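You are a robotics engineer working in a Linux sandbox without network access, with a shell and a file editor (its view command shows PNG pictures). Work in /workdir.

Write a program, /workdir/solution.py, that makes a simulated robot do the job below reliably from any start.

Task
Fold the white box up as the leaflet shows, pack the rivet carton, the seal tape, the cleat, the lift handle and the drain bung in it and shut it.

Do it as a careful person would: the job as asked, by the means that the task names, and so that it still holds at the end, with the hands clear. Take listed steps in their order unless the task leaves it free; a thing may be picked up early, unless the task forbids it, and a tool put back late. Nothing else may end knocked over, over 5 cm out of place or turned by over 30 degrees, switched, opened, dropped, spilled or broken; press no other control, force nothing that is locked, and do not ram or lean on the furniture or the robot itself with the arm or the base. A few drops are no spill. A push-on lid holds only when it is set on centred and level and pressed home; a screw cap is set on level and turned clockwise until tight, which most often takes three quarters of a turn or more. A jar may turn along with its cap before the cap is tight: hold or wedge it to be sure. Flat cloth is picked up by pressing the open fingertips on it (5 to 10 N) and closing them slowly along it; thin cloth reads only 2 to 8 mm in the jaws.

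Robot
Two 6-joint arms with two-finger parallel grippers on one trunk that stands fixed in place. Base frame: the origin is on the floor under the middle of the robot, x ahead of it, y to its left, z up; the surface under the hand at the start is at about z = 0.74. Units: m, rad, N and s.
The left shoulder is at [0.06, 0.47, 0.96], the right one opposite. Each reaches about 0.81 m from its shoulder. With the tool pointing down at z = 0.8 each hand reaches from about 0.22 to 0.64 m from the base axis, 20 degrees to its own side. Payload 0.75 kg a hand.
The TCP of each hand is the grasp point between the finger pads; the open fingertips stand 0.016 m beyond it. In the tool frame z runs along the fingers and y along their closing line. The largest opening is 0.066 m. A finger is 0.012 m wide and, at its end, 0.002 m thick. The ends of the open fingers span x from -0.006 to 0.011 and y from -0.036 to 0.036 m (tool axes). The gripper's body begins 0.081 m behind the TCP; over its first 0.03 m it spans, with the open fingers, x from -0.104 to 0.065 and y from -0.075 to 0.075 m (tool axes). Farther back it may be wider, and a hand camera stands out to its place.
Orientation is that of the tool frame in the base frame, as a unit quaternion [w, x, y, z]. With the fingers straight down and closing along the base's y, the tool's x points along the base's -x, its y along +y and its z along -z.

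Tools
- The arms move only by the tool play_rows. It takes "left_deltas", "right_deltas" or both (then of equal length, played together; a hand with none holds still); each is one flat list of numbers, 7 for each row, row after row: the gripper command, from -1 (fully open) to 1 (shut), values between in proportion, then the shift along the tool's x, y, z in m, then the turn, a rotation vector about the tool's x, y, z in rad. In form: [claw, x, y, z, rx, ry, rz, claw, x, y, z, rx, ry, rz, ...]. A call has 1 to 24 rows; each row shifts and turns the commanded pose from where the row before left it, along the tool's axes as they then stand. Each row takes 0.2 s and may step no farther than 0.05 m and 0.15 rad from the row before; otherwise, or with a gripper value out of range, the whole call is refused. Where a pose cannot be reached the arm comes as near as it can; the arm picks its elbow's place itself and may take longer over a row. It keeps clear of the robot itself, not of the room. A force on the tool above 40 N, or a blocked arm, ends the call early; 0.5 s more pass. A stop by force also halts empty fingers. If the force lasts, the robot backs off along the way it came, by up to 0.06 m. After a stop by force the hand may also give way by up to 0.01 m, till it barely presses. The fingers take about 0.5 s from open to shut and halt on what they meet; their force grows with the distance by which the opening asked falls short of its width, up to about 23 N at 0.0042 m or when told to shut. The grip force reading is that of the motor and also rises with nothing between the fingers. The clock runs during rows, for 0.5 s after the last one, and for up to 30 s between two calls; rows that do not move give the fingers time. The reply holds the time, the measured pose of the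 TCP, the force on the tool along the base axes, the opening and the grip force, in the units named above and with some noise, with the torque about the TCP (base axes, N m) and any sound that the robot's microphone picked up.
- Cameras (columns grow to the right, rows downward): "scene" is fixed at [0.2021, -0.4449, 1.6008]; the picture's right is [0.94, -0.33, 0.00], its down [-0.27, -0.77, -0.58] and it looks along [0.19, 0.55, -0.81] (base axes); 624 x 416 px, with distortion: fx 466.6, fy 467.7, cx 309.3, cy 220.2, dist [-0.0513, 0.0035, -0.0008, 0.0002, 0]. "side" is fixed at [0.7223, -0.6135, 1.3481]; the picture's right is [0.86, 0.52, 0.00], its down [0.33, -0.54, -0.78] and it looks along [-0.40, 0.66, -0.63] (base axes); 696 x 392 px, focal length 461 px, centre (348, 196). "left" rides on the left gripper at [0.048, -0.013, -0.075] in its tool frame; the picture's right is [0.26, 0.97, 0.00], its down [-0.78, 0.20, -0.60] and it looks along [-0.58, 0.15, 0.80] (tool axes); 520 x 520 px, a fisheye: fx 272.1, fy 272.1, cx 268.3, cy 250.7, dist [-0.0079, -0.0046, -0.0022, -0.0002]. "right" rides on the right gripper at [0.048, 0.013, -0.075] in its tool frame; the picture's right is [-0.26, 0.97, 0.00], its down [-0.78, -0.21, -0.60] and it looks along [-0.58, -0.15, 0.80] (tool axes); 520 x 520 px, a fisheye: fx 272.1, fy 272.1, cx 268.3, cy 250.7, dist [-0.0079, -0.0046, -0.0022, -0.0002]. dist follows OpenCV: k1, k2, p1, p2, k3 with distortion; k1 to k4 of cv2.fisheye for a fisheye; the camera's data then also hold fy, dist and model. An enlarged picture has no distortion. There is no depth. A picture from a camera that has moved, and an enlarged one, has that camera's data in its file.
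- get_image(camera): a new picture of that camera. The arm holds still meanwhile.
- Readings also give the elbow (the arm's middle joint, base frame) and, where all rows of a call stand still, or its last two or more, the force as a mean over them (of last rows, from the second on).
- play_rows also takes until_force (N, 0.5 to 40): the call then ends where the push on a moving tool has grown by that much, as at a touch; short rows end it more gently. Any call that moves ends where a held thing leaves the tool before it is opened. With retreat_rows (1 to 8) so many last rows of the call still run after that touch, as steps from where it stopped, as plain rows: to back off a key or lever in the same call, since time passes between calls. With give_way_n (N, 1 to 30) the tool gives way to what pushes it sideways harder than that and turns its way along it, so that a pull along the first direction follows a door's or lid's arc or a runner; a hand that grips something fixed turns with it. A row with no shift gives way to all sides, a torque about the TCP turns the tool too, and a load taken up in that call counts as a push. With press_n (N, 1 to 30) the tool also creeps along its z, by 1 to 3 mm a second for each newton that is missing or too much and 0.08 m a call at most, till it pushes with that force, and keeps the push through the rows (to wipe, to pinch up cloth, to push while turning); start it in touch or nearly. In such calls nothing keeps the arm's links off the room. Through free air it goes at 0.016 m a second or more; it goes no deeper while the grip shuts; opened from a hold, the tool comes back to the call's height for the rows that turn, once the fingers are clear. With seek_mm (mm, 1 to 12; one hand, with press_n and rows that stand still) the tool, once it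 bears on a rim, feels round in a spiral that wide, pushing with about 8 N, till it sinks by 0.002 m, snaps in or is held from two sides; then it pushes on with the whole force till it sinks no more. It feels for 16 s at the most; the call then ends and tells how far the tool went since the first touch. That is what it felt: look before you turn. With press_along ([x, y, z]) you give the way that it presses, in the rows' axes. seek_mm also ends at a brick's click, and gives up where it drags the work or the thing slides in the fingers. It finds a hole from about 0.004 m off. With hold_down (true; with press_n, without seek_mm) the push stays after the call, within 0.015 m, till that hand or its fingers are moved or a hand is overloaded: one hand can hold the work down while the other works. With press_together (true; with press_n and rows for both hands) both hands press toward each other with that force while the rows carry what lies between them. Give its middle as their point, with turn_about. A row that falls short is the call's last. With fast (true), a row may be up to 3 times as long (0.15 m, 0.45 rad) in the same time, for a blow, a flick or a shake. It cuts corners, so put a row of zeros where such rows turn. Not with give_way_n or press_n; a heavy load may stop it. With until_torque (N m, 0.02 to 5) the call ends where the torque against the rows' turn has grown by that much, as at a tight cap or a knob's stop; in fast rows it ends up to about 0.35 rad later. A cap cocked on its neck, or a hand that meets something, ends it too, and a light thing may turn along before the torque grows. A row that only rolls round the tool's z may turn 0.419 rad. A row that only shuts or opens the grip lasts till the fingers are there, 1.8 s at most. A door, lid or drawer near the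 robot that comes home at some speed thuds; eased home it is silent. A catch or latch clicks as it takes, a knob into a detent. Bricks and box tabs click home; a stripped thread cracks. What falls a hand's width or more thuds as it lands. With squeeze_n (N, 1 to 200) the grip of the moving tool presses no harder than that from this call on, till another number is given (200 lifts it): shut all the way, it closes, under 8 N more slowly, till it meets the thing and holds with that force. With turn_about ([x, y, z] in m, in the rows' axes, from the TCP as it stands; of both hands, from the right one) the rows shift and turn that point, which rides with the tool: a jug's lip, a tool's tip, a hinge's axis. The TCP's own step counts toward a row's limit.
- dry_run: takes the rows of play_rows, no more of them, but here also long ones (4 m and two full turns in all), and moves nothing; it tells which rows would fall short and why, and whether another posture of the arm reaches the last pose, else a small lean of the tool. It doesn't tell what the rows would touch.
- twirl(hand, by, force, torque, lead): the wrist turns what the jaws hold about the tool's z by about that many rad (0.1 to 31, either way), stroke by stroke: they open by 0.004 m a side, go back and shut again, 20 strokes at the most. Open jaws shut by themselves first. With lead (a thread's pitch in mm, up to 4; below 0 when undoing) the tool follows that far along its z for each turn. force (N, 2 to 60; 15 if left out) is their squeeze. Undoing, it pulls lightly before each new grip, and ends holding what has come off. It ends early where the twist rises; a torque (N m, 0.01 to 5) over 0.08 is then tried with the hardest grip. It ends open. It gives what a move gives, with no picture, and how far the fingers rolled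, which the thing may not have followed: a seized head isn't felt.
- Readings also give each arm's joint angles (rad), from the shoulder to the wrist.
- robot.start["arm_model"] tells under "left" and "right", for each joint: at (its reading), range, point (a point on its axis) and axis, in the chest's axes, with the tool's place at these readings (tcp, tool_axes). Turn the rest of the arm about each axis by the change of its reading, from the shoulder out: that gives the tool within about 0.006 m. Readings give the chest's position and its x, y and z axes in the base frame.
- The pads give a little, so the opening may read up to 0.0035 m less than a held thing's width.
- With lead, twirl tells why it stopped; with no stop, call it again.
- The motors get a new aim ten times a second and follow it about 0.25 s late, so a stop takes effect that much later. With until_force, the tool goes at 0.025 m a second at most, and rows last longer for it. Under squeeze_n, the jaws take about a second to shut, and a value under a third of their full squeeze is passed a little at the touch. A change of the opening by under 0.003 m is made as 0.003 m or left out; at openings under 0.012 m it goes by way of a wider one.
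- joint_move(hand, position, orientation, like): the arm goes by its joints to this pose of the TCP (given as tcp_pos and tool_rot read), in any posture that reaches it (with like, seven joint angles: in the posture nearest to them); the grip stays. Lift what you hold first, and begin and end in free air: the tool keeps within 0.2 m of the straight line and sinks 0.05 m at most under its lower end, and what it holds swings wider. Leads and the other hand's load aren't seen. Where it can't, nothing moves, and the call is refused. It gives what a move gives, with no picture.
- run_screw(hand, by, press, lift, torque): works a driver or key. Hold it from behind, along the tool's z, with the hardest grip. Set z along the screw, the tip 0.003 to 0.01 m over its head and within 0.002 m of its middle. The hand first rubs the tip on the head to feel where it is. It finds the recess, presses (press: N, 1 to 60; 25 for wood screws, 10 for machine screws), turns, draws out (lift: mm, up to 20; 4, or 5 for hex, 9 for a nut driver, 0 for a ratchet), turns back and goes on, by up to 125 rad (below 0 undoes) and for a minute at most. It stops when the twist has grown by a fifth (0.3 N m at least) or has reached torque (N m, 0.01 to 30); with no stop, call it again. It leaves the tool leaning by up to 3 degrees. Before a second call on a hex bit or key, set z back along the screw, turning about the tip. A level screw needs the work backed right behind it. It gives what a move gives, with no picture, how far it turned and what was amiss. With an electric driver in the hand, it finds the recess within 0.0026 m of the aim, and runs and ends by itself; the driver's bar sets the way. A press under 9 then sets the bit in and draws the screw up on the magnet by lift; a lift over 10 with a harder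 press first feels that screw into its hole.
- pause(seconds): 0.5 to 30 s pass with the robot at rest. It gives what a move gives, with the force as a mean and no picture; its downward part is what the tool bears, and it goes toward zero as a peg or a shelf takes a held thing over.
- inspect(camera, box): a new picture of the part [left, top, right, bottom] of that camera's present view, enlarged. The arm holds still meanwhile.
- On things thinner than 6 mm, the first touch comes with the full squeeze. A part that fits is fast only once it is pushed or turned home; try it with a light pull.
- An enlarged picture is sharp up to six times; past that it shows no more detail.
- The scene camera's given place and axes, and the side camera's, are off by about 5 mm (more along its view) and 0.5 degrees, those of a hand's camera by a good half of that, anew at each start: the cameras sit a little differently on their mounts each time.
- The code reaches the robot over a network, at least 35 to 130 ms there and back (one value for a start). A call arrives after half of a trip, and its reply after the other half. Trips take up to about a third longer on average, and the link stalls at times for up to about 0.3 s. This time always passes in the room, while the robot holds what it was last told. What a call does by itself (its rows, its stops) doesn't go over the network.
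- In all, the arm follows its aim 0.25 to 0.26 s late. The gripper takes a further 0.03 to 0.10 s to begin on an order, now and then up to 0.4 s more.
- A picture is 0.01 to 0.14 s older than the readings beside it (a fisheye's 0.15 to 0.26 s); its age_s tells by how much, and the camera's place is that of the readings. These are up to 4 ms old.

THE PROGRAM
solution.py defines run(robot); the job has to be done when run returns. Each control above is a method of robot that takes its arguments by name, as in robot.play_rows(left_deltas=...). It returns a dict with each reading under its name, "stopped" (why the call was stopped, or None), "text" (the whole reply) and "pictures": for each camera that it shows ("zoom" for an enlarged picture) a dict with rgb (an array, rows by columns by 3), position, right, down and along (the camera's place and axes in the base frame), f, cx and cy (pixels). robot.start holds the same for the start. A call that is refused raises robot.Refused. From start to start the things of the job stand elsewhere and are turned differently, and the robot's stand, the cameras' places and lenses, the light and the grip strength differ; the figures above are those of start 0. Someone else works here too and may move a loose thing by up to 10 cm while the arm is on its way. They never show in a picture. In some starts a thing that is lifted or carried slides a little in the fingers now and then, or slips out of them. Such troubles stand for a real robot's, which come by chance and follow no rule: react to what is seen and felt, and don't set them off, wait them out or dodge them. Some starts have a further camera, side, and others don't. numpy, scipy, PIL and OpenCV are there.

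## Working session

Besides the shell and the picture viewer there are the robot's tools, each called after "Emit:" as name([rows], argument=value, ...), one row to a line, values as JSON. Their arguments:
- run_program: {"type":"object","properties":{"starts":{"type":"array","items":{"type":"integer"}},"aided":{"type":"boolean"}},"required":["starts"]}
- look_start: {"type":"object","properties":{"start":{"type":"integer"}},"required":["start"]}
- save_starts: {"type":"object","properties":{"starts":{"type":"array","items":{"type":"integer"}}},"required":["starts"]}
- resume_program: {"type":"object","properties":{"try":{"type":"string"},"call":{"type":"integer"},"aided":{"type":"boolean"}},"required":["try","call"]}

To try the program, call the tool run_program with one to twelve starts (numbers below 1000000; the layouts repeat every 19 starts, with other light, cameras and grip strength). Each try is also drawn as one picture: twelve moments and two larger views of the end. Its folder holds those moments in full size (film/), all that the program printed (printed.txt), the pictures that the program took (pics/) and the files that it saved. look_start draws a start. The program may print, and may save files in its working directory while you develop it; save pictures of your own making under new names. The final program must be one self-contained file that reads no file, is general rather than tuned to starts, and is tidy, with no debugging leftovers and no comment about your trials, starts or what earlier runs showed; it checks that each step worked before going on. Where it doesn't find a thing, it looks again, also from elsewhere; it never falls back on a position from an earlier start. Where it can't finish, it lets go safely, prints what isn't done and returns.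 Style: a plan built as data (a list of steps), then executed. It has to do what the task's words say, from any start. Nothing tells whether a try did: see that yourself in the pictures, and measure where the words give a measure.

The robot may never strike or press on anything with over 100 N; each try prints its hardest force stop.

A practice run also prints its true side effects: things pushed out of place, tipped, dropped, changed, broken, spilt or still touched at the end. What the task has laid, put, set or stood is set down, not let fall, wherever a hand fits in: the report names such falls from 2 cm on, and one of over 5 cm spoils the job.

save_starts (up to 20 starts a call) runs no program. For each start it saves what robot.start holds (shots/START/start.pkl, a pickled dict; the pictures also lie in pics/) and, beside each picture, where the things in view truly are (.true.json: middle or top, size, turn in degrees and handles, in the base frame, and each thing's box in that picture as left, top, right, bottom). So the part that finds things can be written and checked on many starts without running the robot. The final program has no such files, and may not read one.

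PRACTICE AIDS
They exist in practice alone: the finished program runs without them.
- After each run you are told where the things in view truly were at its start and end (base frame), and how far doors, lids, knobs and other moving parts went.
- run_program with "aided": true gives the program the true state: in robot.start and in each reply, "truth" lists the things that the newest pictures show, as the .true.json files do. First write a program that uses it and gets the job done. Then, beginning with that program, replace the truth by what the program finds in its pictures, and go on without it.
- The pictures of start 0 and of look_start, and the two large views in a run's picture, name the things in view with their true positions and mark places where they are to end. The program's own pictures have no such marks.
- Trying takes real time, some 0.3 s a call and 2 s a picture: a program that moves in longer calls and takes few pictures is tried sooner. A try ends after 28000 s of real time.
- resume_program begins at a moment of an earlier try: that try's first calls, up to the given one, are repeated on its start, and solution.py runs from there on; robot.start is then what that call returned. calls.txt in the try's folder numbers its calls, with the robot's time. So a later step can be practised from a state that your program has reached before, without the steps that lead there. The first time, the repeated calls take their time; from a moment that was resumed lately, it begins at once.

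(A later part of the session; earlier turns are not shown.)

```bash
cd /workdir && cat dev/job.py
```

```text
# ---------------------------------------------------------------- the job
PARK = {"left": Goal([0.26, 0.42, 1.05], DOWN, OPEN), "right": Goal([0.27, -0.40, 1.03], DOWN, OPEN)}
# Where the hands look from: place, lean, its heading, the camera's side. First round the blank, then over the table.
ROUND_BLANK = {
    "left": [((0, 0.10, 0.20), 0, 0, 180), ((0, 0.12, 0.15), 30, -60, 110), ((0.04, 0.04, 0.14), 30, 20, 120),
             ((0, 0, 0.14), 10, -45, 60), ((-0.05, 0.04, 0.14), 30, -140, 100), ((0, -0.02, 0.18), 10, 120, 220)],
    "right": [((0, -0.24, 0.20), 5, 90, 230), ((0, -0.16, 0.14), 35, 70, 270), ((0.05, -0.20, 0.13), 35, 10, 240),
              ((0, -0.12, 0.13), 50, 70, 150), ((-0.05, -0.18, 0.13), 35, 140, 300), ((0, -0.24, 0.12), 10, 60, 280)]}
OVER_TABLE = {
    "left": [((0.46, 0.08, 0.17), 10, -45, 140)],
    "right": [((0.47, -0.08, 0.17), 15, 45, 100), ((0.55, -0.20, 0.17), 10, 30, 190), ((0.35, -0.22, 0.17), 0, 0, 180)]}


class Job:
    def __init__(self, robot):
        self.rig, self.box, self.taken_at = Rig(robot), None, {}
        self.things = {entry[0]: Thing(*entry) for entry in THINGS}

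    # ------------------------------------------------------------ looking
    def tour(self, hand, stations, origin=(0, 0)):
        views = []
        for place, tilt, heading, side in stations:
            goal = Goal(np.add([*origin, TABLE], place), aim(lean(tilt, heading), x=level(side)), OPEN)
            self.rig.move(speed=0.2, rest=2, **{hand: self.rig.way(hand, self.rig.goal[hand], goal)})
            views.append(self.rig.look(hand))
            self.rig.learn_trim(hand)
        return views

    def survey(self):
        """Find the blank, calibrate arms and cameras on it, and find what else is on the table."""
        rig = self.rig
        rig.move(speed=0.2, **PARK)
        fixed, own = [rig.look(name) for name in rig.lenses if name not in HANDS], []
        rough = find_blank(fixed + [View(rig.robot.start["pictures"]["left"], "left")], [0.4, 0.1], 0.3,
                           np.radians(np.arange(-180, 180, 5)))[1]
        for h, farthest in zip(HANDS, (0.25, 0.16)):
            origin = np.clip(rough.t[:2, 3], (0.34, 0.05), (0.40, farthest))
            views = self.tour(h, ROUND_BLANK[h], origin) + self.tour(h, OVER_TABLE[h])
            rig.cal.mount[h] = find_mount(views, rig.cal.mount[h])
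            rig.move(speed=0.2, **{h: PARK[h]})
            own += views
        box, used = rig.cal.add(fixed + own, rough)
        require(min(map(used.count, HANDS)) >= 3, "the blank was not seen well")
        for view in own:
            rig.place(view)
        self.box, overhead = box, Overhead(own)
        self.note_things(overhead)
        rig.ground.survey(overhead, box, self.loose_things())

    def loose_things(self, but=None):
        return [t for t in self.things.values() if t.t is not None and t is not but]

    def note_things(self, overhead):
        for thing in self.things.values():
            score, t = thing.find(overhead, (0.48, -0.12), 0.3)
            thing.t = t if score > SEEN else None
            note_thing(thing, score, t)

    def pictures(self, hands, margin):
        balls = box_balls(self.box)[:, :3]
        middle = (balls.min(0) + balls.max(0)) / 2
        radius = np.linalg.norm(balls - middle, axis=1).max() + margin
        return [self.rig.look(name) if name in HANDS else self.rig.look(name, middle, radius)
                for name in self.rig.lenses if name in hands or name not in HANDS]

    def watch(self, *hands, shift=0.012, loose=None):
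        """Fit the box to new pictures from the fixed cameras and these hands."""
        box, views = self.box.copy(), self.pictures(hands, shift)
        matched, sought = locate(box, views, shift, loose or {})
        compare(box, views, matched, sought, loose)
        require(matched.sum() > max(60, 0.35 * sought.sum()), "the box is not seen where it should be")
        self.box = box

    def find_box(self, creases, shift=0.13):
        """Look for the box with both hands, from one side after another."""
        loose = {name: (-10, 125) for name in creases}
        for heading in (0, 50, -50):
            x, y = np.clip(self.box.t[:2, 3], (0.3, 0.05), (0.42, 0.3))
            self.tour("left", [((x, y + 0.1, 0.25), 15, -60, 150 + heading)])
            self.tour("right", [((x, y - 0.22, 0.2), 30, 70, 250 + heading)])
            with contextlib.suppress(Trouble):
                return self.watch(*HANDS, shift=shift, loose=loose)
        raise Trouble("the box was not found")

    # ------------------------------------------------------------ small moves
    def local(self, hand):
        """The fingertips in the box's axes (mm)."""
        return (self.rig.tip(hand)[:3, 3] - [*self.box.t[:2, 3], TABLE]) @ rz(self.box.yaw) * 1000

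    def go(self, hand, goal, above=0.0):
        """Travel to a place in free air; the other hand gives way if it is idle."""
        rig, other = self.rig, self.rig.goal[OTHER[hand]]
        if other.gap > 0.02 and not other.push.any() and rig.rooms(**rig.goal | {hand: goal})["the other arm"] < 0.02:
            rig.travel(OTHER[hand], PARK[OTHER[hand]], box_balls(self.box))
        rig.travel(hand, goal.but(UP * above, push=(0, 0, 0)), box_balls(self.box))

    def park(self, *hands):
        for h in hands or HANDS:
            if np.linalg.norm(self.rig.goal[h].p - PARK[h].p) > 0.01:
                self.go(h, PARK[h])

    def press(self, **goals):
        for h, goal in goals.items():
            self.go(h, goal, 0.012)
            self.rig.settle(h, 0.002, tries=2)
        self.rig.move(speed=0.04, **goals)

    def hold(self, goal):
        if np.linalg.norm(goal.p - self.rig.goal["right"].p) > 0.012:
            self.press(right=goal)

    def lift(self, *hands, by=0.05):
        self.rig.move(rest=1, **{h: [self.rig.here(h), self.rig.here(h).but(UP * by)] for h in hands})

    def take(self, hand, goal, gap, thick=BOARD):
        """Come in with open jaws and shut them on board of that thickness."""
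        self.rig.move(speed=0.07, **{hand: goal.but(gap=gap)})
        require(np.linalg.norm(self.rig.miss(hand)) < 0.009, "the fingers met something")
        self.rig.settle(hand, 0.002, tries=2)
        self.rig.move(rest=2, **{hand: goal})
        require(0.3 * thick < self.rig.gap(hand) < thick + 0.003, "the fingers missed the board")

    def let_go(self, hand, gap, back=0.04):
        here = self.rig.here(hand).but(gap=gap)
        self.rig.move(rest=1, **{hand: [here, here, here, backed(here, back)]})

    def hold_tray(self):
        if np.linalg.norm(wall_grip(self.box).p - self.rig.goal["right"].p) > 0.02:
            self.go("right", backed(wall_grip(self.box), 0.055, 0.04))
            self.watch("right")
            self.take("right", wall_grip(self.box), 0.04, 3 * BOARD)
            self.rig.move(right=self.rig.goal["right"].but(push=-4 * UP))

    def leave_tray(self):
        if np.linalg.norm(wall_grip(self.box).p - self.rig.goal["right"].p) < 0.02:
            self.let_go("right", 0.03, 0.06)

    # ------------------------------------------------------------ making room
    def best_place(self, paths, things, wanted=0.006):
        """The place for the box, near where it lies, that leaves the hands most room for their paths."""
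        rig, now = self.rig, np.array([*self.box.t[:2, 3], self.box.yaw])
        shape = box_balls(self.box.put(0, 0, 0), 0.015)

        def merit(p, least):
            cost, balls = 0.012 * np.linalg.norm((p - now) * [1, 1, 0.15]), shape.copy()
            balls[:, :2] = shape[:, :2] @ rz(p[2])[:2, :2].T + p[:2]
            room = wanted if p is now else min(wanted, rig.ground.room(balls) - 0.003, off_deck(balls) - 0.003)
            for thing in things:
                room = min(room, 0.2 * (cdist(balls[:, :2], thing.t[None, :2, 3]).min() - 0.06))
            for path in paths(self.box.put(*p)) if room - cost > least else ():
                room = min(room, rig.room(**path)) if room - cost > least else room
            return room - cost

        stay = merit(now, -1)
        best = stay + 0.002, now
        if stay < 0.001:
            grid = list(itertools.product(np.arange(0.30, 0.47, 0.03), np.arange(0.06, 0.31, 0.04), (-0.4, -0.2, 0, 0.2)))
            steps = np.array(list(itertools.product((-1, 0, 1), repeat=3))) * [0.01, 0.014, 0.07]
            for k in range(3):
                for p in best[1] + steps / k if k else np.array(grid):
                    best = max(best, (merit(p, best[0]), p), key=first)
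            note_place(stay, best, paths)
        return self.box.put(*best[1])

    def make_room(self, paths, things=()):
        """Bring the box to where the hands have room for these paths and for taking these things."""
        for _ in range(7):
            step = difference(self.best_place(paths, things).t, self.box.t)
            length = np.linalg.norm(step * [1, 1, 1, 0, 0, 0.15])
            if length < 0.008:
                return
            way = [self.box.put(*(self.box.t[:2, 3] + k * step[:2]), self.box.yaw + k * step[5]) for k in np.linspace(0, 1, 6)]
            sides = [s for s in SIDES if self.box[SIDES[s]] > 75]
            self.leave_tray()
            self.drag(way, sides) if sides else self.slide(way, length)

    def slide(self, way, length):
        """Slide the flat blank with both hands pressing on it; it follows them only in part."""
        rig = self.rig
        pads = {h: rig.roomiest({h: [pad(box, h, u, v, tilt, skew) for box in way]} for v in vs for skew in (0, -20, 20)
                                for tilt in (20, 32, 44) for u in (0, -60, 70))[h]
                for h, vs in zip(HANDS, ((150, 40), (-155, -100)))}
        self.press(**{h: pads[h][0] for h in HANDS})
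        drag = {h: 3.5 * unit(pads[h][-1].p - pads[h][0].p) for h in HANDS}
        rig.move(speed=0.14, **{h: [g.but(0.08 * (g.p - pads[h][0].p), push=g.push + drag[h]) for g in pads[h][1:]] for h in HANDS})
        self.box = way[3]
        self.lift(*HANDS, by=0.08)
        self.watch(*HANDS, shift=0.015 + 0.55 * length)

    def drag(self, way, sides):
        """Move the box by one of its upright sides."""
        self.park("right")
        path = self.rig.roomiest({"left": [side_grip(box, s, tilt) for box in way]} for tilt in (0, 20) for s in sides)["left"]
        self.go("left", backed(path[0], 0.05, 0.034))
        self.take("left", path[0], 0.034)
        self.rig.move(left=[g.but(UP * 0.001) for g in path])
        self.box = way[-1]
        self.let_go("left", 0.034, 0.09)
        self.watch("left", shift=0.025)

    # ------------------------------------------------------------ folding
    def fold_side(self, s):
        name = SIDES[s]

        def paths(box):
            yield {"left": [side_push(box, s, 19, 10), side_push(box, s, 150)], "right": front_pins(box)[0]}
            if box[name] < 14:
                yield {"left": [edge_lift(box, s, 0, out=7), edge_lift(box, s, 52)], "right": firm_pin(box, s)}

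        if self.box[name] < 82:
            self.make_room(paths)
            if self.box[name] < 14:
                self.start_side(s)
            self.raise_side(s)
        require(self.box[name] > 80, "the side does not stay up")

    def start_side(self, s):
        """Drag the side up by its edge, so far that it stays off the table."""
        rig, box, name = self.rig, self.box, SIDES[s]
        self.go("left", edge_lift(box, s, 0, out=7), 0.012)
        rig.settle("left", 0.0015, tries=2)
        self.press(right=firm_pin(box, s))
        rig.move(speed=0.03, left=[edge_lift(box, s, 0, 0, -2, 7), edge_lift(box, s, 0, 5, -3)])
        rig.move(speed=0.045, rest=3, left=[edge_lift(box, s, 0, 21, -3)] + [edge_lift(box, s, a, 21, 6) for a in range(0, 53, 13)])
        show("edge"), peek()
        rig.move(left=edge_lift(box, s, 22, 5), right=firm_pin(box, s).but(push=-10 * UP))
        self.box[name] = 20
        rig.move(left=[edge_lift(box, s, 15, out=12), side_push(box, s, 20, 14).but(UP * 0.05)])
        self.watch("left", shift=0.03, loose={name: (0, 40)})
        require(self.box[name] > 12, "the side did not come off the table")

    def raise_side(self, s):
        """Push the side over, well past upright, so that it springs back to upright."""
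        rig, name, start = self.rig, SIDES[s], min(self.box[SIDES[s]], 80)
        self.go("left", side_push(self.box, s, start, 12), 0.04)
        self.hold(front_pins(self.box)[0])
        rig.move(speed=0.07, left=[side_push(self.box, s, start, 12)]
                 + [side_push(self.box, s, a) for a in np.linspace(start, 155, 10)])
        for angle in range(159, 176, 4):
            u, _, z = self.local("left")
            if np.degrees(np.arctan2(z - 3.3, abs(u) - 68.5)) < 147:
                rig.move(rest=2, left=side_push(self.box, s, angle))
        rig.wait(2)
        show("over", "left"), peek()
        rig.move(speed=0.08, left=[side_push(self.box, s, a, 4) for a in (125, 105, 86)] + [side_push(self.box, s, 70, 10)])
        self.box[name] = 87
        self.lift("left", by=0.07)
        self.watch("left", loose={name: (10, 120), ear_name(s, -1): (-50, 10), ear_name(s, 1): (-50, 10)})

    def fold_ear(self, s, end):
        rig, name = self.rig, ear_name(s, end)

        def hands(box):
            path = ear_turn(box, s, end, np.linspace(box[name], 155, 10))
            return rig.roomiest({"left": [path[0].but(gap=0.036)] + path, "right": goal} for goal in front_pins(box))

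        if self.box[name] < 75:
            self.make_room(lambda box: [hands(box)])
            self.hold(hands(self.box)["right"])
            opened, *path = hands(self.box)["left"]
            self.go("left", opened, 0.035)
            self.take("left", path[0], 0.036)
            rig.move(speed=0.07, rest=12, left=path)
            rig.move(speed=0.07, left=ear_turn(self.box, s, end, (140, 120, 105, 90)))
            self.box[name] = 88
            self.let_go("left", 0.025, 0.07)
            self.watch("left", loose={name: (-30, 120)})
        require(self.box[name] > 70, "the ear does not stay in")

    def raise_front(self):
        """Lift the box by a side, get a finger under the front wall, press the floor down and push the wall up."""
        rig = self.rig
        if self.box["front"] < 40:
            self.make_room(lambda box: [{"left": side_grip(box, 1), "right": wall_lift(box, 25, 64, -17)},
                                        {"left": floor_pin(box), "right": [wall_lift(box, a) for a in (25, 60, 100)]}])
            side = side_grip(self.box, 1)
            self.park("right")
            self.go("left", backed(side, 0.05, 0.034))
            self.take("left", side, 0.034)
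            self.go("right", wall_lift(self.box, 25, 64, -17))
            rig.move(left=side.but(UP * 0.06))
            rig.move(right=[wall_lift(self.box, 25, 30, -17), wall_lift(self.box, 25)])
            rig.move(left=side.but(UP * 0.02))
            self.let_go("left", 0.03, 0.05)
< truncated lines 287-299 >
...se off, so that the tabs find their slots."""
        rig = self.rig
        if self.box["front"] < 80:
            self.make_room(lambda box: [{"left": floor_pin(box), "right": roll_path(box)[::5]},
                                        {"right": [wall_pinch(box, 5, 15, 30), wall_pinch(box, -12, 35, 36)]}])
            self.press(left=floor_pin(self.box))
            self.go("right", backed(roll_path(self.box)[0], 0.01))
            self.watch("left")
            rig.move(speed=0.05, right=roll_path(self.box))
            show("rolled", "right"), peek(0, -60, 0.13)
            self.lift("left", by=0.1)
            self.park("left")
            rig.move(right=[wall_pinch(self.box, 5, 15, 32).but(-0.003 * UP), wall_pinch(self.box, -12, 35, 36)])
            rig.settle("right", 0.002)
            show("tilted", "right"), peek(0, -60, 0.13)
            rig.move(rest=5, right=wall_pinch(self.box, -12, 35, 0))
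            show("shut", "right"), peek(0, -60, 0.13)
            require(rig.gap("right") < 0.013, "the double wall did not shut")
            rig.move(rest=2, right=wall_pinch(self.box, -5, 35, 0).but(push=-8 * UP))
            for squeeze in (12, 8, 5, 3):
                rig.move(rest=6, squeeze=squeeze, right=rig.goal["right"])
            self.box = self.box.copy({"front": 90, "top": 81, "inner": 99})
            self.let_go("right", 0.04, 0.09)
            self.watch("right", shift=0.02, loose={"front": (30, 95)})
        require(self.box["front"] > 80, "the front wall sprang back")

    def lock_front(self):
        """Press the wall's top till both tabs have clicked."""
        self.park("right")
        for u, force in ((0, 9), (-55, 14), (50, 14), (0, 24)):
            if self.rig.clicks < 2:
                self.press(**self.rig.roomiest({"left": ridge_press(self.box, u, tilt, force)} for tilt in (4, 12, 20)))
                show("ridge", "left"), peek(0, -60, 0.13)
        require(self.rig.clicks >= 2, "the tabs did not click")
        self.box.lock()
        self.park("left")

    def stand_lid(self):
        """Tip the tray so that the flap comes off the table, and lift the lid by it till the back wall's crease gives."""
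        rig = self.rig

        def paths(box):
            flap = flap_turn(pitched(box, 19), [(0, 0, 0)])[0]
            return [{"right": [wall_grip(box), wall_grip(pitched(box, 22))], "left": [backed(flap, 0.04, 0.064), flap]},
                    {"right": wall_grip(box), "left": flap_turn(box, [(35, 0, 0), (60, 7, 0), (90, 14, 0)])}]

        if self.box["back"] < 28:
            self.make_room(paths)
            self.hold_tray()
            flat, back = self.box, self.box["back"]
            rig.move(rest=1, right=[wall_grip(pitched(flat, a)).but(push=-3 * UP) for a in (7, 15, 22)])
            self.box = pitched(flat, 20)
            self.go("left", backed(flap_turn(self.box, [(back, 0, 0)])[0], 0.04, 0.064))
            self.watch("left", loose={"back": (back - 12, back + 12)})
            self.take("left", flap_turn(self.box, [self.box.lid_angles])[0], 0.064)
            steps = [(pitched(self.box, 19 - 19 * k), (35 * k, 0, 0)) for k in (0.33, 0.66, 1)]
            rig.move(right=[wall_grip(box).but(push=-4 * UP) for box, _ in steps],
                     left=[flap_turn(box, [angles])[0] for box, angles in steps])
            self.box = pitched(self.box, 0)
            rig.move(rest=12, left=flap_turn(self.box, np.linspace((35, 0, 0), (90, 14, 0), 6)))
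            rig.move(left=flap_turn(self.box, np.linspace((90, 14, 0), (45, 0, 0), 5)))
            self.box["back"] = 40
            self.let_go("left", 0.05)
            self.watch("left", loose={"back": (0, 80)})
        require(self.box["back"] > 26, "the lid does not stay off the table")

    def fold_wing(self, s):
        """Turn the wing in by its faces."""
        rig, name = self.rig, SIDES[s] + " wing"

        def path(box, count):
            return wing_turn(box, s, np.linspace(box[name], 138, count))

        if self.box[name] < 60:
            self.make_room(lambda box: [{"right": wall_grip(box), "left": [backed(path(box, 1)[0], 0.05, 0.05)] + path(box, 4)}])
            self.hold_tray()
            self.go("left", backed(path(self.box, 1)[0], 0.05, 0.05))
            self.watch("left", loose={"back": (20, 65)})
            self.take("left", path(self.box, 1)[0], 0.05)
            rig.move(speed=0.07, rest=8, left=path(self.box, 9))
            rig.move(speed=0.07, left=wing_turn(self.box, s, (120, 105, 90, 78)))
            self.box[name] = 75
            self.let_go("left", 0.025, 0.06)
            self.watch("left", loose={"back": (20, 65), name: (0, 110)})
        require(self.box[name] > 55, "the wing does not stay up")

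    def crease_wing(self, s):
        """Pinch the wing down on the lid, rolling the hand so that nothing has to slide; it springs back to square."""
        rig, name = self.rig, SIDES[s] + " wing"

        def path(box):
            return wing_pinch(box, s, ((74, 38), (95, 24), (116, 4), (132, -12), (143, -18), (165, 0)))

        if self.box[name] < 88:
            self.make_room(lambda box: [{"right": wall_grip(box), "left": [backed(path(box)[0], 0.105, OPEN)] + path(box)[::2]}])
            self.hold_tray()
            self.go("left", backed(path(self.box)[0], 0.105, OPEN))
            self.watch("left", loose={"back": (20, 65)})
            rig.move(speed=0.07, left=path(self.box)[0].but(gap=OPEN))
            rig.settle("left", 0.002, tries=2)
            rig.move(speed=0.05, rest=14, left=path(self.box)[:1] * 2 + path(self.box))
            show(name, "left"), peek(0, 100, 0.16, w=80)
            rig.move(speed=0.07, left=wing_pinch(self.box, s, ((145, 8), (125, 17), (105, 25), (85, 32)), 8))
            self.box[name] = 93
            self.let_go("left", OPEN, 0.105)
            self.watch("left", loose={"back": (20, 65), name: (50, 110)})
        require(self.box[name] >= 88, "the wing does not stay square")

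    def fold_flap(self):
        rig = self.rig

        def path(box, count):
            return flap_turn(box, np.linspace(box.lid_angles, (35, 0, 118), count))

        if self.box["flap"] < 55:
            self.make_room(lambda box: [{"right": wall_grip(box), "left": [backed(path(box, 1)[0], 0.04, 0.05)] + path(box, 4)}])
            self.hold_tray()
            self.go("left", backed(path(self.box, 1)[0], 0.04, 0.05))
            self.watch("left", loose={"back": (15, 65)})
            self.take("left", path(self.box, 1)[0], 0.05)
            rig.move(rest=12, left=path(self.box, 9))
            rig.move(left=flap_turn(self.box, np.linspace((35, 0, 118), (42, 0, 66), 5)))
            self.box["flap"] = 66
            self.let_go("left", 0.03)
            self.watch("left", loose={"back": (10, 80), "flap": (0, 110)})
        self.leave_tray()
        require(self.box["flap"] > 50, "the flap does not stay up")

    # ------------------------------------------------------------ packing
    def ready_tray(self):
        """Bring the tray within the right hand's reach."""
        self.make_room(lambda box: [slot_reach(box, "right", thing) for thing in self.things.values()], self.loose_things())
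        self.park()

    def seek_thing(self, thing, places):
        """Look for a thing from above each of these places in turn, then all over the table."""
        for p in places:
            (hand, goal), = self.rig.roomiest({h: look_down(h, p, tilt)} for tilt in (0, 20, 40) for h in HANDS[::-1]).items()
            self.park(OTHER[hand])
            self.go(hand, goal)
            if self.sight(thing, hand, p):
                return
        self.park()
        views = [view for h in HANDS for view in self.tour(h, OVER_TABLE[h]) + (self.park(h) or [])]
        self.note_things(Overhead(views))
        require(thing.t is not None, f"the {thing.name} was not found")

    def sight(self, thing, hand, near):
        score, t = thing.find(Overhead([self.rig.look(hand)]), near, 0.12)
        thing.t = t if score > SEEN else None
        note_thing(thing, score, t)
        return score > SEEN

    def pack(self, name):
        rig, thing = self.rig, self.things[name]
        for _ in range(8):
            if thing.t is None:
                self.seek_thing(thing, [])
            rig.ground.mark(self.loose_things())
            self.make_room(lambda box: [rig.roomiest(slot_reach(box, h, thing) for h in HANDS)], [thing])
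            rig.ground.mark(self.loose_things(but=thing))
            planned, (hand, grip, place) = thing.t, Packer(rig, self.box, thing).plan()
            print("   plan", hand, grip, in_tray(self.box, place))
            self.park(OTHER[hand])
            self.go(hand, grasp(thing, thing.t, *grip).but(gap=OPEN), CARRY)
            if not self.sight(thing, hand, planned[:3, 3]):
                self.seek_thing(thing, [planned[:3, 3]])
            elif thing.align(planned) and self.shift(thing, hand, grip, place) and in_tray(self.box, place):
                del self.things[name]
                return
        raise Trouble(f"the {name} could not be held")

    def shift(self, thing, hand, grip, place):
        """Take a thing and set it down at a place; tells whether it got there."""
        rig, width = self.rig, thing.width(grip[0])
        take, drop = grasp(thing, thing.t, *grip), grasp(thing, place, *grip).but(gap=0)

        def held():
            return bool(abs(rig.gap(hand) - width) < 0.3 * width + 0.003)

        rig.move(**{hand: raised(take, 0.028)})
        rig.settle(hand, 0.0015, tries=2)
        rig.move(speed=0.05, **{hand: take})
        show("take", hand)
        require(rig.miss(hand)[2] > -0.007, "the fingers met something")
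        rig.move(rest=7, squeeze=thing.squeeze, **{hand: take.but(gap=0)})
        self.taken_at[hand], rig.lost_at = take, take.p
        show("shut", hand)
        for path in ([take.but(UP * CARRY, gap=0)], rig.way(hand, take.but(UP * CARRY), drop.but(UP * CARRY))):
            if held():
                rig.move(speed=0.12, squeeze=thing.squeeze, **{hand: path})
        if held():
            rig.settle(hand, 0.0015, tries=2, squeeze=thing.squeeze)
            peek(r=0, cams=[hand])
            rig.move(speed=0.05, squeeze=thing.squeeze, **{hand: drop})
        show("drop", hand)
        arrived = held()
        del self.taken_at[hand]
        here = rig.here(hand).but(gap=rig.gap(hand) + 0.007)
        rig.move(**{hand: [here] * 4 + [raised(here, 0.025), raised(here, 0.025).but(UP * (CARRY - 0.025))] * arrived})
        thing.t = place
        if not arrived:
            self.seek_thing(thing, [rig.lost_at])
        return arrived

    # ------------------------------------------------------------ shutting
    def shut_lid(self):
        """Raise the back wall, fold the lid down with the wings inside, tuck the flap in and press the lid home."""
        rig = self.rig
        rig.ground.mark(self.loose_things())
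        self.make_room(lambda box: [{"left": lid_raise(box)[::3], "right": wall_stop(box)},
                                    {"left": [lid_push(box, a, 60) for a in (62, 68, 81)],
                                     "right": [flap_push(box, *a) for a in ((62, 64), (68, 116), (76, 110))]}])
        self.park()
        self.find_box(["back"], 0.015)
        box = self.box
        self.go("left", lid_raise(box)[0])
        self.press(right=wall_stop(box))
        self.box = box.copy({"back": 50, "lid": 38})
        rig.move(speed=0.08, left=lid_raise(box))
        rig.move(speed=0.04, left=[lid_push(box, a, 60, 2) for a in np.linspace(max(box["lid"], 30), 66, 4)])
        _, v, z = self.local("left")
        lid, flap = np.degrees(np.arctan2(76.5 - v, z - 50.6)) + 2, min(box["flap"], 90)
        show(f"lid {lid:.0f}"), peek(r=0, cams=["right"])
        require(lid > 56, "the wings did not go in")
        rig.move(left=rig.here("left").but(push=-3 * UP),
                 right=[wall_stop(box).but(push=(0, 0, 0))] + [at(box, (0, -108, z), lean(50, 90), 180, 0) for z in (70, 120)]
                 + [flap_push(box, lid, flap, 20)])
        rig.move(speed=0.04, right=[flap_push(box, lid, a) for a in np.linspace(flap, 118, 4)])
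        show("tuck"), peek(r=0, cams=["right"])
        rig.move(speed=0.03, left=[lid_push(box, a, 60, 6) for a in (70, 76, 84)],
                 right=[flap_push(box, *a) for a in ((lid + 2, 118), (72, 116), (76, 110))])
        show("in"), peek(r=0, cams=["right"])
        rig.move(right=[at(box, (0, -110, 75), lean(50, 90), 180, 0), at(box, (0, -150, 80), lean(50, 90), 180, 60)])
        show("away", "left")
        require(self.local("left")[2] < 66, "the flap did not go in")
        rig.move(speed=0.04, rest=3, left=lid_push(box, 90, 60, 20))
        show("down", "left"), peek(r=0, cams=["right"])
        self.box = box.copy({"back": 88, "lid": 92, "flap": 88})
        self.lift("left", by=0.12)
        rig.wait(3)
        self.pictures(HANDS, 0.1)

    # ------------------------------------------------------------ when a step has failed
    def stand_back(self):
        """Set down what is held, let go and take the hands away."""
        rig = self.rig
        for h in HANDS:
            with contextlib.suppress(Trouble):
                if h in self.taken_at:
                    back = self.taken_at.pop(h).but(gap=0)
                    above = rig.goal[h].but(UP * max(back.p[2] + CARRY - rig.goal[h].p[2], 0))
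                    rig.move(squeeze=7, **{h: [above] + rig.way(h, above, back.but(UP * CARRY)) + [back]})
            with contextlib.suppress(Trouble):
                if np.linalg.norm(rig.goal[h].p - PARK[h].p) > 0.01:
                    self.let_go(h, min(rig.gap(h) + 0.016, OPEN), 0.06)
        if self.box:
            self.box = pitched(self.box, 0)
            self.park()


FRONT, LID = ["front", "top", "inner"], ["back", "lid", "flap"]
# Each step: what it is, how it is done and with what, and the creases that it may have moved if it fails.
PLAN = [
    ("find the blank and the things", Job.survey, (), []),
    *[(f"fold the {SIDES[s]} side up", Job.fold_side, (s,), [SIDES[s], ear_name(s, -1), ear_name(s, 1)]) for s in (1, -1)],
    *[(f"fold the {ear_name(*ear)} in", Job.fold_ear, ear, [ear_name(*ear)]) for ear in ((-1, 1), (1, 1), (1, -1), (-1, -1))],
    ("raise the front wall", Job.raise_front, (), ["front"]),
    ("roll the inner wall over", Job.roll_front, (), FRONT),
    ("press the tabs home", Job.lock_front, (), []),
    ("lift the lid off the table", Job.stand_lid, (), ["back"]),
    *[(f"{verb} the {SIDES[s]} wing", step, (s,), ["back", SIDES[s] + " wing"])
      for s in (1, -1) for verb, step in (("fold", Job.fold_wing), ("crease", Job.crease_wing))],
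    ("fold the flap", Job.fold_flap, (), LID),
    ("bring the tray near the things", Job.ready_tray, (), []),
    *[(f"pack the {entry[0]}", Job.pack, entry[:1], []) for entry in THINGS],
    ("shut the lid", Job.shut_lid, (), LID),
    ("take the hands away", Job.park, (), []),
]
```

```bash
cd /workdir && cat dev/dry.py && cat dev/rig.py
```

```text
# python3 dev/dry.py STARTS : runs the plan with a perfect fake robot in the true world; prints places and clearance warnings
import sys,types,os
os.makedirs('/tmp/dry',exist_ok=True); src=open('/workdir/solution.py').read(); os.chdir('/tmp/dry')
exec(compile(src,'/workdir/solution.py','exec')); exec(open('/workdir/dev/world.py').read())
OUT=[]
def print(*a,**k):
    if a[0].startswith('  ??'):
        if a[2][0]<-2: OUT.append(f"[{a[2][0]} {a[2][1]} {a[3]}]")
    elif 'place' in a[0]: OUT.append(f"{JOB.step}:{a[1]}>{a[3]}@{','.join(str(int(x)) for x in a[4])}"+(str(a[5]) if a[3]<0 else ''))
    elif 'plan' in a[0]: OUT.append(a[1][0]+('' if a[3] else '>'))
    else: OUT.append(' '.join(map(str,a)))
def _move(self,speed,rest,trims,squeeze,**paths):
    self.reply=dict(self.reply); self.robot.n+=1
    self.guard(self.stations({h: p if isinstance(p, list) else [p] for h, p in paths.items()},1))
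    for h,p in paths.items():
        for g in p if isinstance(p,list) else [p]:
            if np.abs(self.joints_for(h,g)-self.joints_for(h,self.goal[h])).max()>2.2: OUT.append(f'[jump {h} {where()}]')
            self.goal[h]=g.but(gap=self.goal[h].gap if g.gap is None else g.gap)
        t=fk(h,self.joints_for(h,self.goal[h])); x,y,z,w=Rot.from_matrix(t[:3,:3]).as_quat()
        self.reply.update({h+'_tcp_pos':t[:3,3],h+'_tool_rot':[w,x,y,z]})
    if 'lock_front' in where(): self.clicks=2
def nothing(*a,**k): return True
def require(c,t):
    if not c and 'no hand' in t: raise Trouble(t)
_shift=Job.shift
def shift(self,thing,hand,grip,place):
    self.rig.reply[hand+'_grip_width']=thing.width(grip[0]); return _shift(self,thing,hand,grip,place)
Job.shift=shift
Job.watch=Job.sight=show=peek=compare=Rig.wait=Rig.look=snap=nothing
TRIES=1
for s in map(int,sys.argv[1:]):
    t0=time.time(); spy=Spy(types.SimpleNamespace(start=pickle.load(open(f'/workdir/shots/{s}/start.pkl','rb')),Refused=Exception)); JOB=j=Job(spy); spy.rig=j.rig
    j.box,T=true_world(j.rig,s); j.things={t.name:t for t in T}; j.step=1; j.rig.move(**PARK); OUT.clear()
    experiment(j); builtins.print(s,*OUT,'cpu',round(time.time()-t0),flush=True)


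# ---------------------------------------------------------------- moving the soft arms
TIP = pose([0.003, 0.0, 0.016], np.eye(3))
FRICTION = np.array([0.005, 0.0125, 0.007, 0.0015, 0.001, 0.0045])
COMPLIANCE = 1 / np.array([250.0, 265.0, 227.0, 40.0, 40.0, 20.0])
OPEN = 0.066


def sag(hand, q):
    """How far the arm's own weight pulls each joint from its aim."""
    t, p, a = chain(hand, q)
    upper, fore, along, across = (np.cross(v, -UP) @ a.T for v in (p[2] - p[1], p[3] - p[2], t[:3, 2], t[:3, 0]))
    outer = fore + 0.06 * along
    return np.array([0, 42.6 * upper[1] + 38.1 * outer[1], 26.6 * outer[2], 11.6 * along[3] - 2.1 * across[3],
                     8.8 * along[4] - 0.9 * across[4], 0]) / 1000


def aim(z, y=None, x=None):
    """Tool axes with the fingers along z and the closing line (or the camera's side) towards y (or x)."""
    z = unit(z)
    x = unit(np.cross(y, z)) if x is None else unit(x - z * (z @ x))
    return np.column_stack([x, np.cross(z, x), z])


class Goal:
    """Where the fingertips are to be, how far open, and with what force they push on the work."""

    def __init__(self, p, r, gap=None, push=(0, 0, 0)):
        self.p, self.r, self.gap, self.push = np.array(p, float), np.array(r), gap, np.array(push, float)

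    def but(self, by=(0, 0, 0), **new):
        return Goal(**{"p": self.p + by, "r": self.r, "gap": self.gap, "push": self.push, **new})

    def towards(self, other, s):
        return Goal(self.p + s * (other.p - self.p), self.r @ rotm(s * rotv(self.r.T @ other.r)),
                    self.gap + s * (other.gap - self.gap), self.push + s * (other.push - self.push))


class Trouble(Exception):
    """A step did not work."""


def require(condition, otherwise):
    if not condition:
        raise Trouble(otherwise)


class Rig:
    """The robot with its calibration: takes true fingertip goals, gives true poses and pictures."""

    def __init__(self, robot):
        self.robot, self.reply = robot, robot.start
        self.cal, self.ground = Calibration(robot.start), Ground()
        self.lenses = {name: Camera(pic) for name, pic in robot.start["pictures"].items()}
        self.aims, self.goal, self.slide = {}, {}, {}
        self.clicks, self.lost_at = 0, None
        self.trim = {h: np.zeros(3) for h in HANDS}
        for h in HANDS:
            q = self.joints(h)
            self.aims[h], self.goal[h], self.slide[h] = fk(h, q - sag(h, q)), self.here(h), np.zeros(6)
            if np.linalg.norm(rotv(DOWN @ self.aims[h][:3, :3])) < 0.03:
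                self.aims[h][:3, :3] = DOWN

    def joints(self, hand):
        return ik(hand, read_pose(self.reply, hand))

    def tip(self, hand):
        return self.cal.tool(hand, self.joints(hand)) @ TIP

    def gap(self, hand):
        return self.reply[hand + "_grip_width"]

    def here(self, hand):
        t = self.tip(hand)
        return Goal(t[:3, 3], t[:3, :3], self.goal[hand].gap if hand in self.goal else self.gap(hand))

    def miss(self, hand):
        return self.goal[hand].p - self.tip(hand)[:3, 3]

    def joints_for(self, hand, goal):
        return self.cal.joints(hand, pose(goal.p, goal.r) @ inv(TIP))

    def rooms(self, **goals):
        arms = {h: (self.joints_for(h, g), OPEN if g.gap is None else g.gap) for h, g in goals.items()}
        out = rooms(self.ground, arms)
        for h, goal in goals.items():
            if out[h + " joints"] < -0.015:
                out[h + " joints"] -= np.linalg.norm((self.cal.tool(h, arms[h][0]) @ TIP)[:3, 3] - goal.p)
        return out

    def room(self, **paths):
        """The least spare room while the hands go through these goals together."""
        paths = {h: p if isinstance(p, list) else [p] for h, p in paths.items()}
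        for h, path in paths.items():
            if np.abs(np.diff([self.joints_for(h, g) for g in path], axis=0)).max(initial=0) > 3:
                return -0.05
        return min(min(self.rooms(**{h: p[min(k, len(p) - 1)] for h, p in paths.items()}).values())
                   for k in range(max(map(len, paths.values()))))

    def row(self, hand, goal, last_q):
        """One row towards a goal, allowing for the joints' sag, friction and give."""
        q = self.joints_for(hand, goal.but(self.trim[hand]))
        self.slide[hand] = np.clip(self.slide[hand] + (q - last_q) / 0.003, -1, 1)
        load = COMPLIANCE * (goal.push @ jacobian(hand, q)[:3])
        step = inv(self.aims[hand]) @ fk(hand, q - sag(hand, q) + FRICTION * self.slide[hand] + load)
        shift, turn = step[:3, 3], rotv(step[:3, :3])
        shift, turn = shift / max(1, np.linalg.norm(shift) / 0.049), turn / max(1, np.linalg.norm(turn) / 0.149)
        self.aims[hand] = self.aims[hand] @ pose(shift, rotm(turn))
        return [float(np.clip(1 - 2 * goal.gap / OPEN, -1, 1)), *shift.tolist(), *turn.tolist()], q

    def move(self, speed=0.1, rest=0, trims=None, squeeze=200, **paths):
        """Lead the hands through their goals together."""
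        todo = self.stations({h: p if isinstance(p, list) else [p] for h, p in paths.items()}, speed)
        todo += todo[-1:] * rest
        q = {h: self.joints_for(h, self.goal[h].but(self.trim[h])) for h in paths}
        for h in paths:
            angles = np.array([q[h]] + [self.joints_for(h, station[h]) for station in todo])
            if np.abs(np.diff(angles, axis=0)).max() > 2:
                raise Trouble(f"the {h} wrist cannot turn that far")
        self.guard(todo)
        self.trim.update(trims or {})
        while todo:
            rows, done = {h + "_deltas": [] for h in paths}, min(len(todo), 24)
            for station, h in itertools.product(todo[:done], paths):
                row, q[h] = self.row(h, station[h], q[h])
                rows[h + "_deltas"] += row
            self.reply = self.robot.play_rows(squeeze_n=squeeze, **rows)
            self.clicks += self.reply["text"].count("click")
            stop = self.reply["stopped"] or "out of reach" in self.reply["text"] and "a hand could not reach"
            if stop:
                for h in paths:
                    self.aims[h], self.goal[h] = fk(h, self.joints(h) - sag(h, self.joints(h))), self.here(h)
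                if "left the tool" not in stop:
                    raise Trouble(stop)
                self.lost_at = self.goal[h].p
                done = int(re.search(r"row (\d+)|$", stop).group(1) or done)
            self.goal.update(todo[done - 1])
            todo = todo[done:]

    def way(self, hand, a, b):
        """Goals from a to b along which the joints turn evenly, and the height changes evenly."""
        qa, qb = self.joints_for(hand, a), self.joints_for(hand, b)
        n = 1 + int(max(np.linalg.norm(b.p - a.p) / 0.033, np.linalg.norm((qb - qa)[3:]) / 0.12))
        tips = [self.cal.tool(hand, qa + (qb - qa) * k / n) @ TIP for k in range(1, n)]
        return [Goal([*t[:2, 3], z], t[:3, :3], b.gap) for t, z in zip(tips, np.linspace(a.p[2], b.p[2], n + 1)[1:])] + [b]

    def travel(self, hand, goal, clear, below=0.0, squeeze=200):
        """Go up, over what is in the way (the balls clear, by below more) and down to a goal in free air."""
        start, other = self.goal[hand].but(push=(0, 0, 0)), OTHER[hand]
        best = (-1, None)
        for height in TABLE + below + np.array([0.05, 0.09, 0.13, 0.18, 0.24]):
            a, b = (g.but(UP * max(height - g.p[2], 0)) for g in (start, goal))
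            way = self.way(hand, a, b)
            room = min(self.room(**{hand: way[::2], other: self.goal[other]}), min(
                min(apart(body(hand, self.joints_for(hand, g), OPEN), clear) - 0.025, g.p[2] - TABLE - 0.03) - below
                for g in way[::2]))
            if room > best[0] + 0.002:
                best = room, [a] + way + [goal]
            if room > 0.004:
                break
        self.move(speed=0.2, rest=1, squeeze=squeeze, **{hand: best[1]})
        self.learn_trim(hand)

    def settle(self, hand, within=0.001, axes=(1, 1, 1), tries=4, squeeze=200):
        """Trim the aim till the free fingertips are at their goal."""
        for _ in range(tries):
            miss = self.miss(hand) * axes
            if np.linalg.norm(miss) < within:
                return
            self.move(trims={hand: np.clip(self.trim[hand] + 0.7 * miss, -0.02, 0.02)}, squeeze=squeeze,
                      **{hand: self.goal[hand]})

    def learn_trim(self, hand):
        self.trim[hand] = self.trim[hand] + 0.4 * self.miss(hand)

    def look(self, name, at=None, radius=None):
        """A calibrated picture, enlarged to a ball round a point if one is given."""
        q, lens = self.joints(name) if name in HANDS else None, self.lenses[name]
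        t = self.cal.camera(name, q, lens.t)
        if at is None:
            pic = self.robot.get_image(camera=name)["pictures"][name]
        else:
            size = np.array(lens.rgb.shape[1::-1])
            u = np.clip(lens.lens((at - t[:3, 3]) @ t[:3, :3]), 10, size - 10)
            k = lens.f[0] * radius / np.linalg.norm(at - t[:3, 3])
            part = np.r_[np.maximum(u - k, 0), np.minimum(u + k, size)]
            pic = self.robot.inspect(camera=name, box=[int(v) for v in part])["pictures"]["zoom"]
        return self.place(View(pic, name, q))

    def place(self, view):
        view.t, view.mount = self.cal.camera(view.name, view.q, self.lenses[view.name].t), self.cal.mount.get(view.name)
        return view

    def roomiest(self, options, enough=0.005):
        """The first of the options (paths by hand) that has room enough, else the one with most."""
        best = (-1, None)
        for paths in options:
            best = max(best, (self.room(**paths), paths), key=first)
            if best[0] > enough:
                break
        return best[1]

    def wait(self, seconds):
        for _ in range(int(np.ceil(seconds / 30))):
            self.reply = self.robot.pause(seconds=max(float(seconds / np.ceil(seconds / 30)), 0.5))

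    def stations(self, paths, speed):
        """The hands' goals row by row; a hand whose list is shorter waits at its last."""
        out = [{h: self.goal[h] for h in paths}]
        for k in range(max(map(len, paths.values()))):
            ends = {h: path[min(k, len(path) - 1)] for h, path in paths.items()}
            legs = {h: (out[-1][h], g.but(gap=out[-1][h].gap if g.gap is None else g.gap)) for h, g in ends.items()}
            n = int(np.ceil(max(max(np.linalg.norm(b.p - a.p) / (0.2 * speed), np.linalg.norm(b.push - a.push) / 6,
                                    np.linalg.norm(rotv(a.r.T @ b.r)) / 0.13, 1) for a, b in legs.values())))
            out += [{h: a.towards(b, j / n) for h, (a, b) in legs.items()} for j in range(1, n + 1)]
        return out[1:]

    def guard(self, stations):
        """Refuse a move that would lead into the table, the deck or the other arm."""
        now = self.rooms(**self.goal)
        for station in stations[::-2]:
            for kind, room in self.rooms(**self.goal | station).items():
                if room < min(TOUCHING.get(kind.split()[-1], -1), now[kind] - 0.002):
                    raise Trouble(f"no room ({kind})")
```

```bash
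cd /workdir && nproc && python3 dev/mk.py all && time bash dev/dryall.sh
```

```text
2
0 1 1 2 [jump L fold_side>start_side] 5 8 13 16 r r> r r r r cpu 16
1 2 5 7 8 16 r r r r> r r cpu 13
2 1 1 2 [jump L fold_side>start_side] 5 8 13 16 r r r> r r r cpu 14
3 2 5 7 8 13 16 [-7 L deck ready_tray>drag>let_go] r> r r r r r cpu 13
4 1 1 2 [jump L fold_side>start_side] 5 8 13 16:-44>-1@335,100,-4['4 R joints@0', '15 R joints@0', '1 R deck@0', '1 R joints@0', '4 R joints@0'] [-4 L deck ready_tray>drag>let_go] 16 l r 19 [-5 L deck pack>drag>take] r r> l r cpu 16
5 1 1 2 5 7 8 13 16 [-7 L deck ready_tray>drag>let_go] r r r r r cpu 14
6 1 1 2 [jump L fold_side>start_side] 5 8 13 16 r r r r r cpu 14
7 2 [jump L fold_side>start_side] 5 8 13 [-3 L deck fold_wing>drag>take] [-5 L deck fold_wing>drag>let_go] 16 [-5 L deck ready_tray>drag>take] [-7 L deck ready_tray>drag>let_go] r r r> r r r cpu 14
8 1 1 1 2 [jump L fold_side>start_side] 5 8 13 16 [-5 L deck ready_tray>drag>take] r r r> r r r cpu 16
9 1 1 1 2:-50>-11@395,147,13['-6 R things@0', '-9 R things@0'] 2:-9>-7@395,147,13['-6 R things@0', '-9 R things@0'] [-7 L joints fold_side>start_side>go] [-3 L joints fold_side>start_side>press>go] [-4 R things fold_side>start_side>press>go] [-9 R things fold_side>start_side>press] [-7 L joints fold_side>start_side] [jump L fold_side>start_side] [-6 L joints fold_side>start_side] [-9 R things fold_side>start_side] [-7 L joints fold_side>start_side] [-3 R things fold_side>raise_side>hold>press>go] [-6 R things fold_side>raise_side>hold>press] 5 6 7 8 10 13 16:-20>-10@315,114,6['0 R joints@0', '12 R things@0', '-10
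10 1 1 2 5 7 8 16 r> r r r l r cpu 14
11 1:-116>-4@350,260,-19['5 R joints@0', '-2 R joints@0'] [-18 R deck fold_side>slide]   TROUBLE 5 fold the far side up - no room (R deck) ['fold_side', 'make_room', 'slide'] cpu 1
12 1 2 5 7 8 13 16 r r r l r cpu 13
13 1 2 5 7 8 16 r r r> r r r cpu 13
14 1 1 2:-27>-3@420,220,-13['7 R joints@0', '-2 L deck@0'] 2 [jump L fold_side>start_side] 5 7 8 13 16 [-5 L deck ready_tray>drag>take] l> l l r r r cpu 15
15 1 1 2 5 8 13 16 [-5 L deck ready_tray>drag>take] r r r> r r l cpu 14
16 1 1 2 [jump L fold_side>start_side] 5 8 13 16 r> r r r r> r r cpu 15
17 1 2 5 7 8 13 16 [-5 L deck ready_tray>drag>take] r r r r r cpu 13
18 2 [jump L fold_side>start_side] 5 7 8 13 16:-6>-1@335,107,-6['3 R joints@0', '14 R joints@0', '0 R deck@0', '0 R joints@0', '2 R joints@0'] [-5 L deck ready_tray>drag>take] [-5 L deck ready_tray>drag>let_go] 16 r r 19 [-5 L deck pack>drag>take] r r> l l cpu 15
real	2m10.405s
user	4m14.666s
sys	0m1.060s
```

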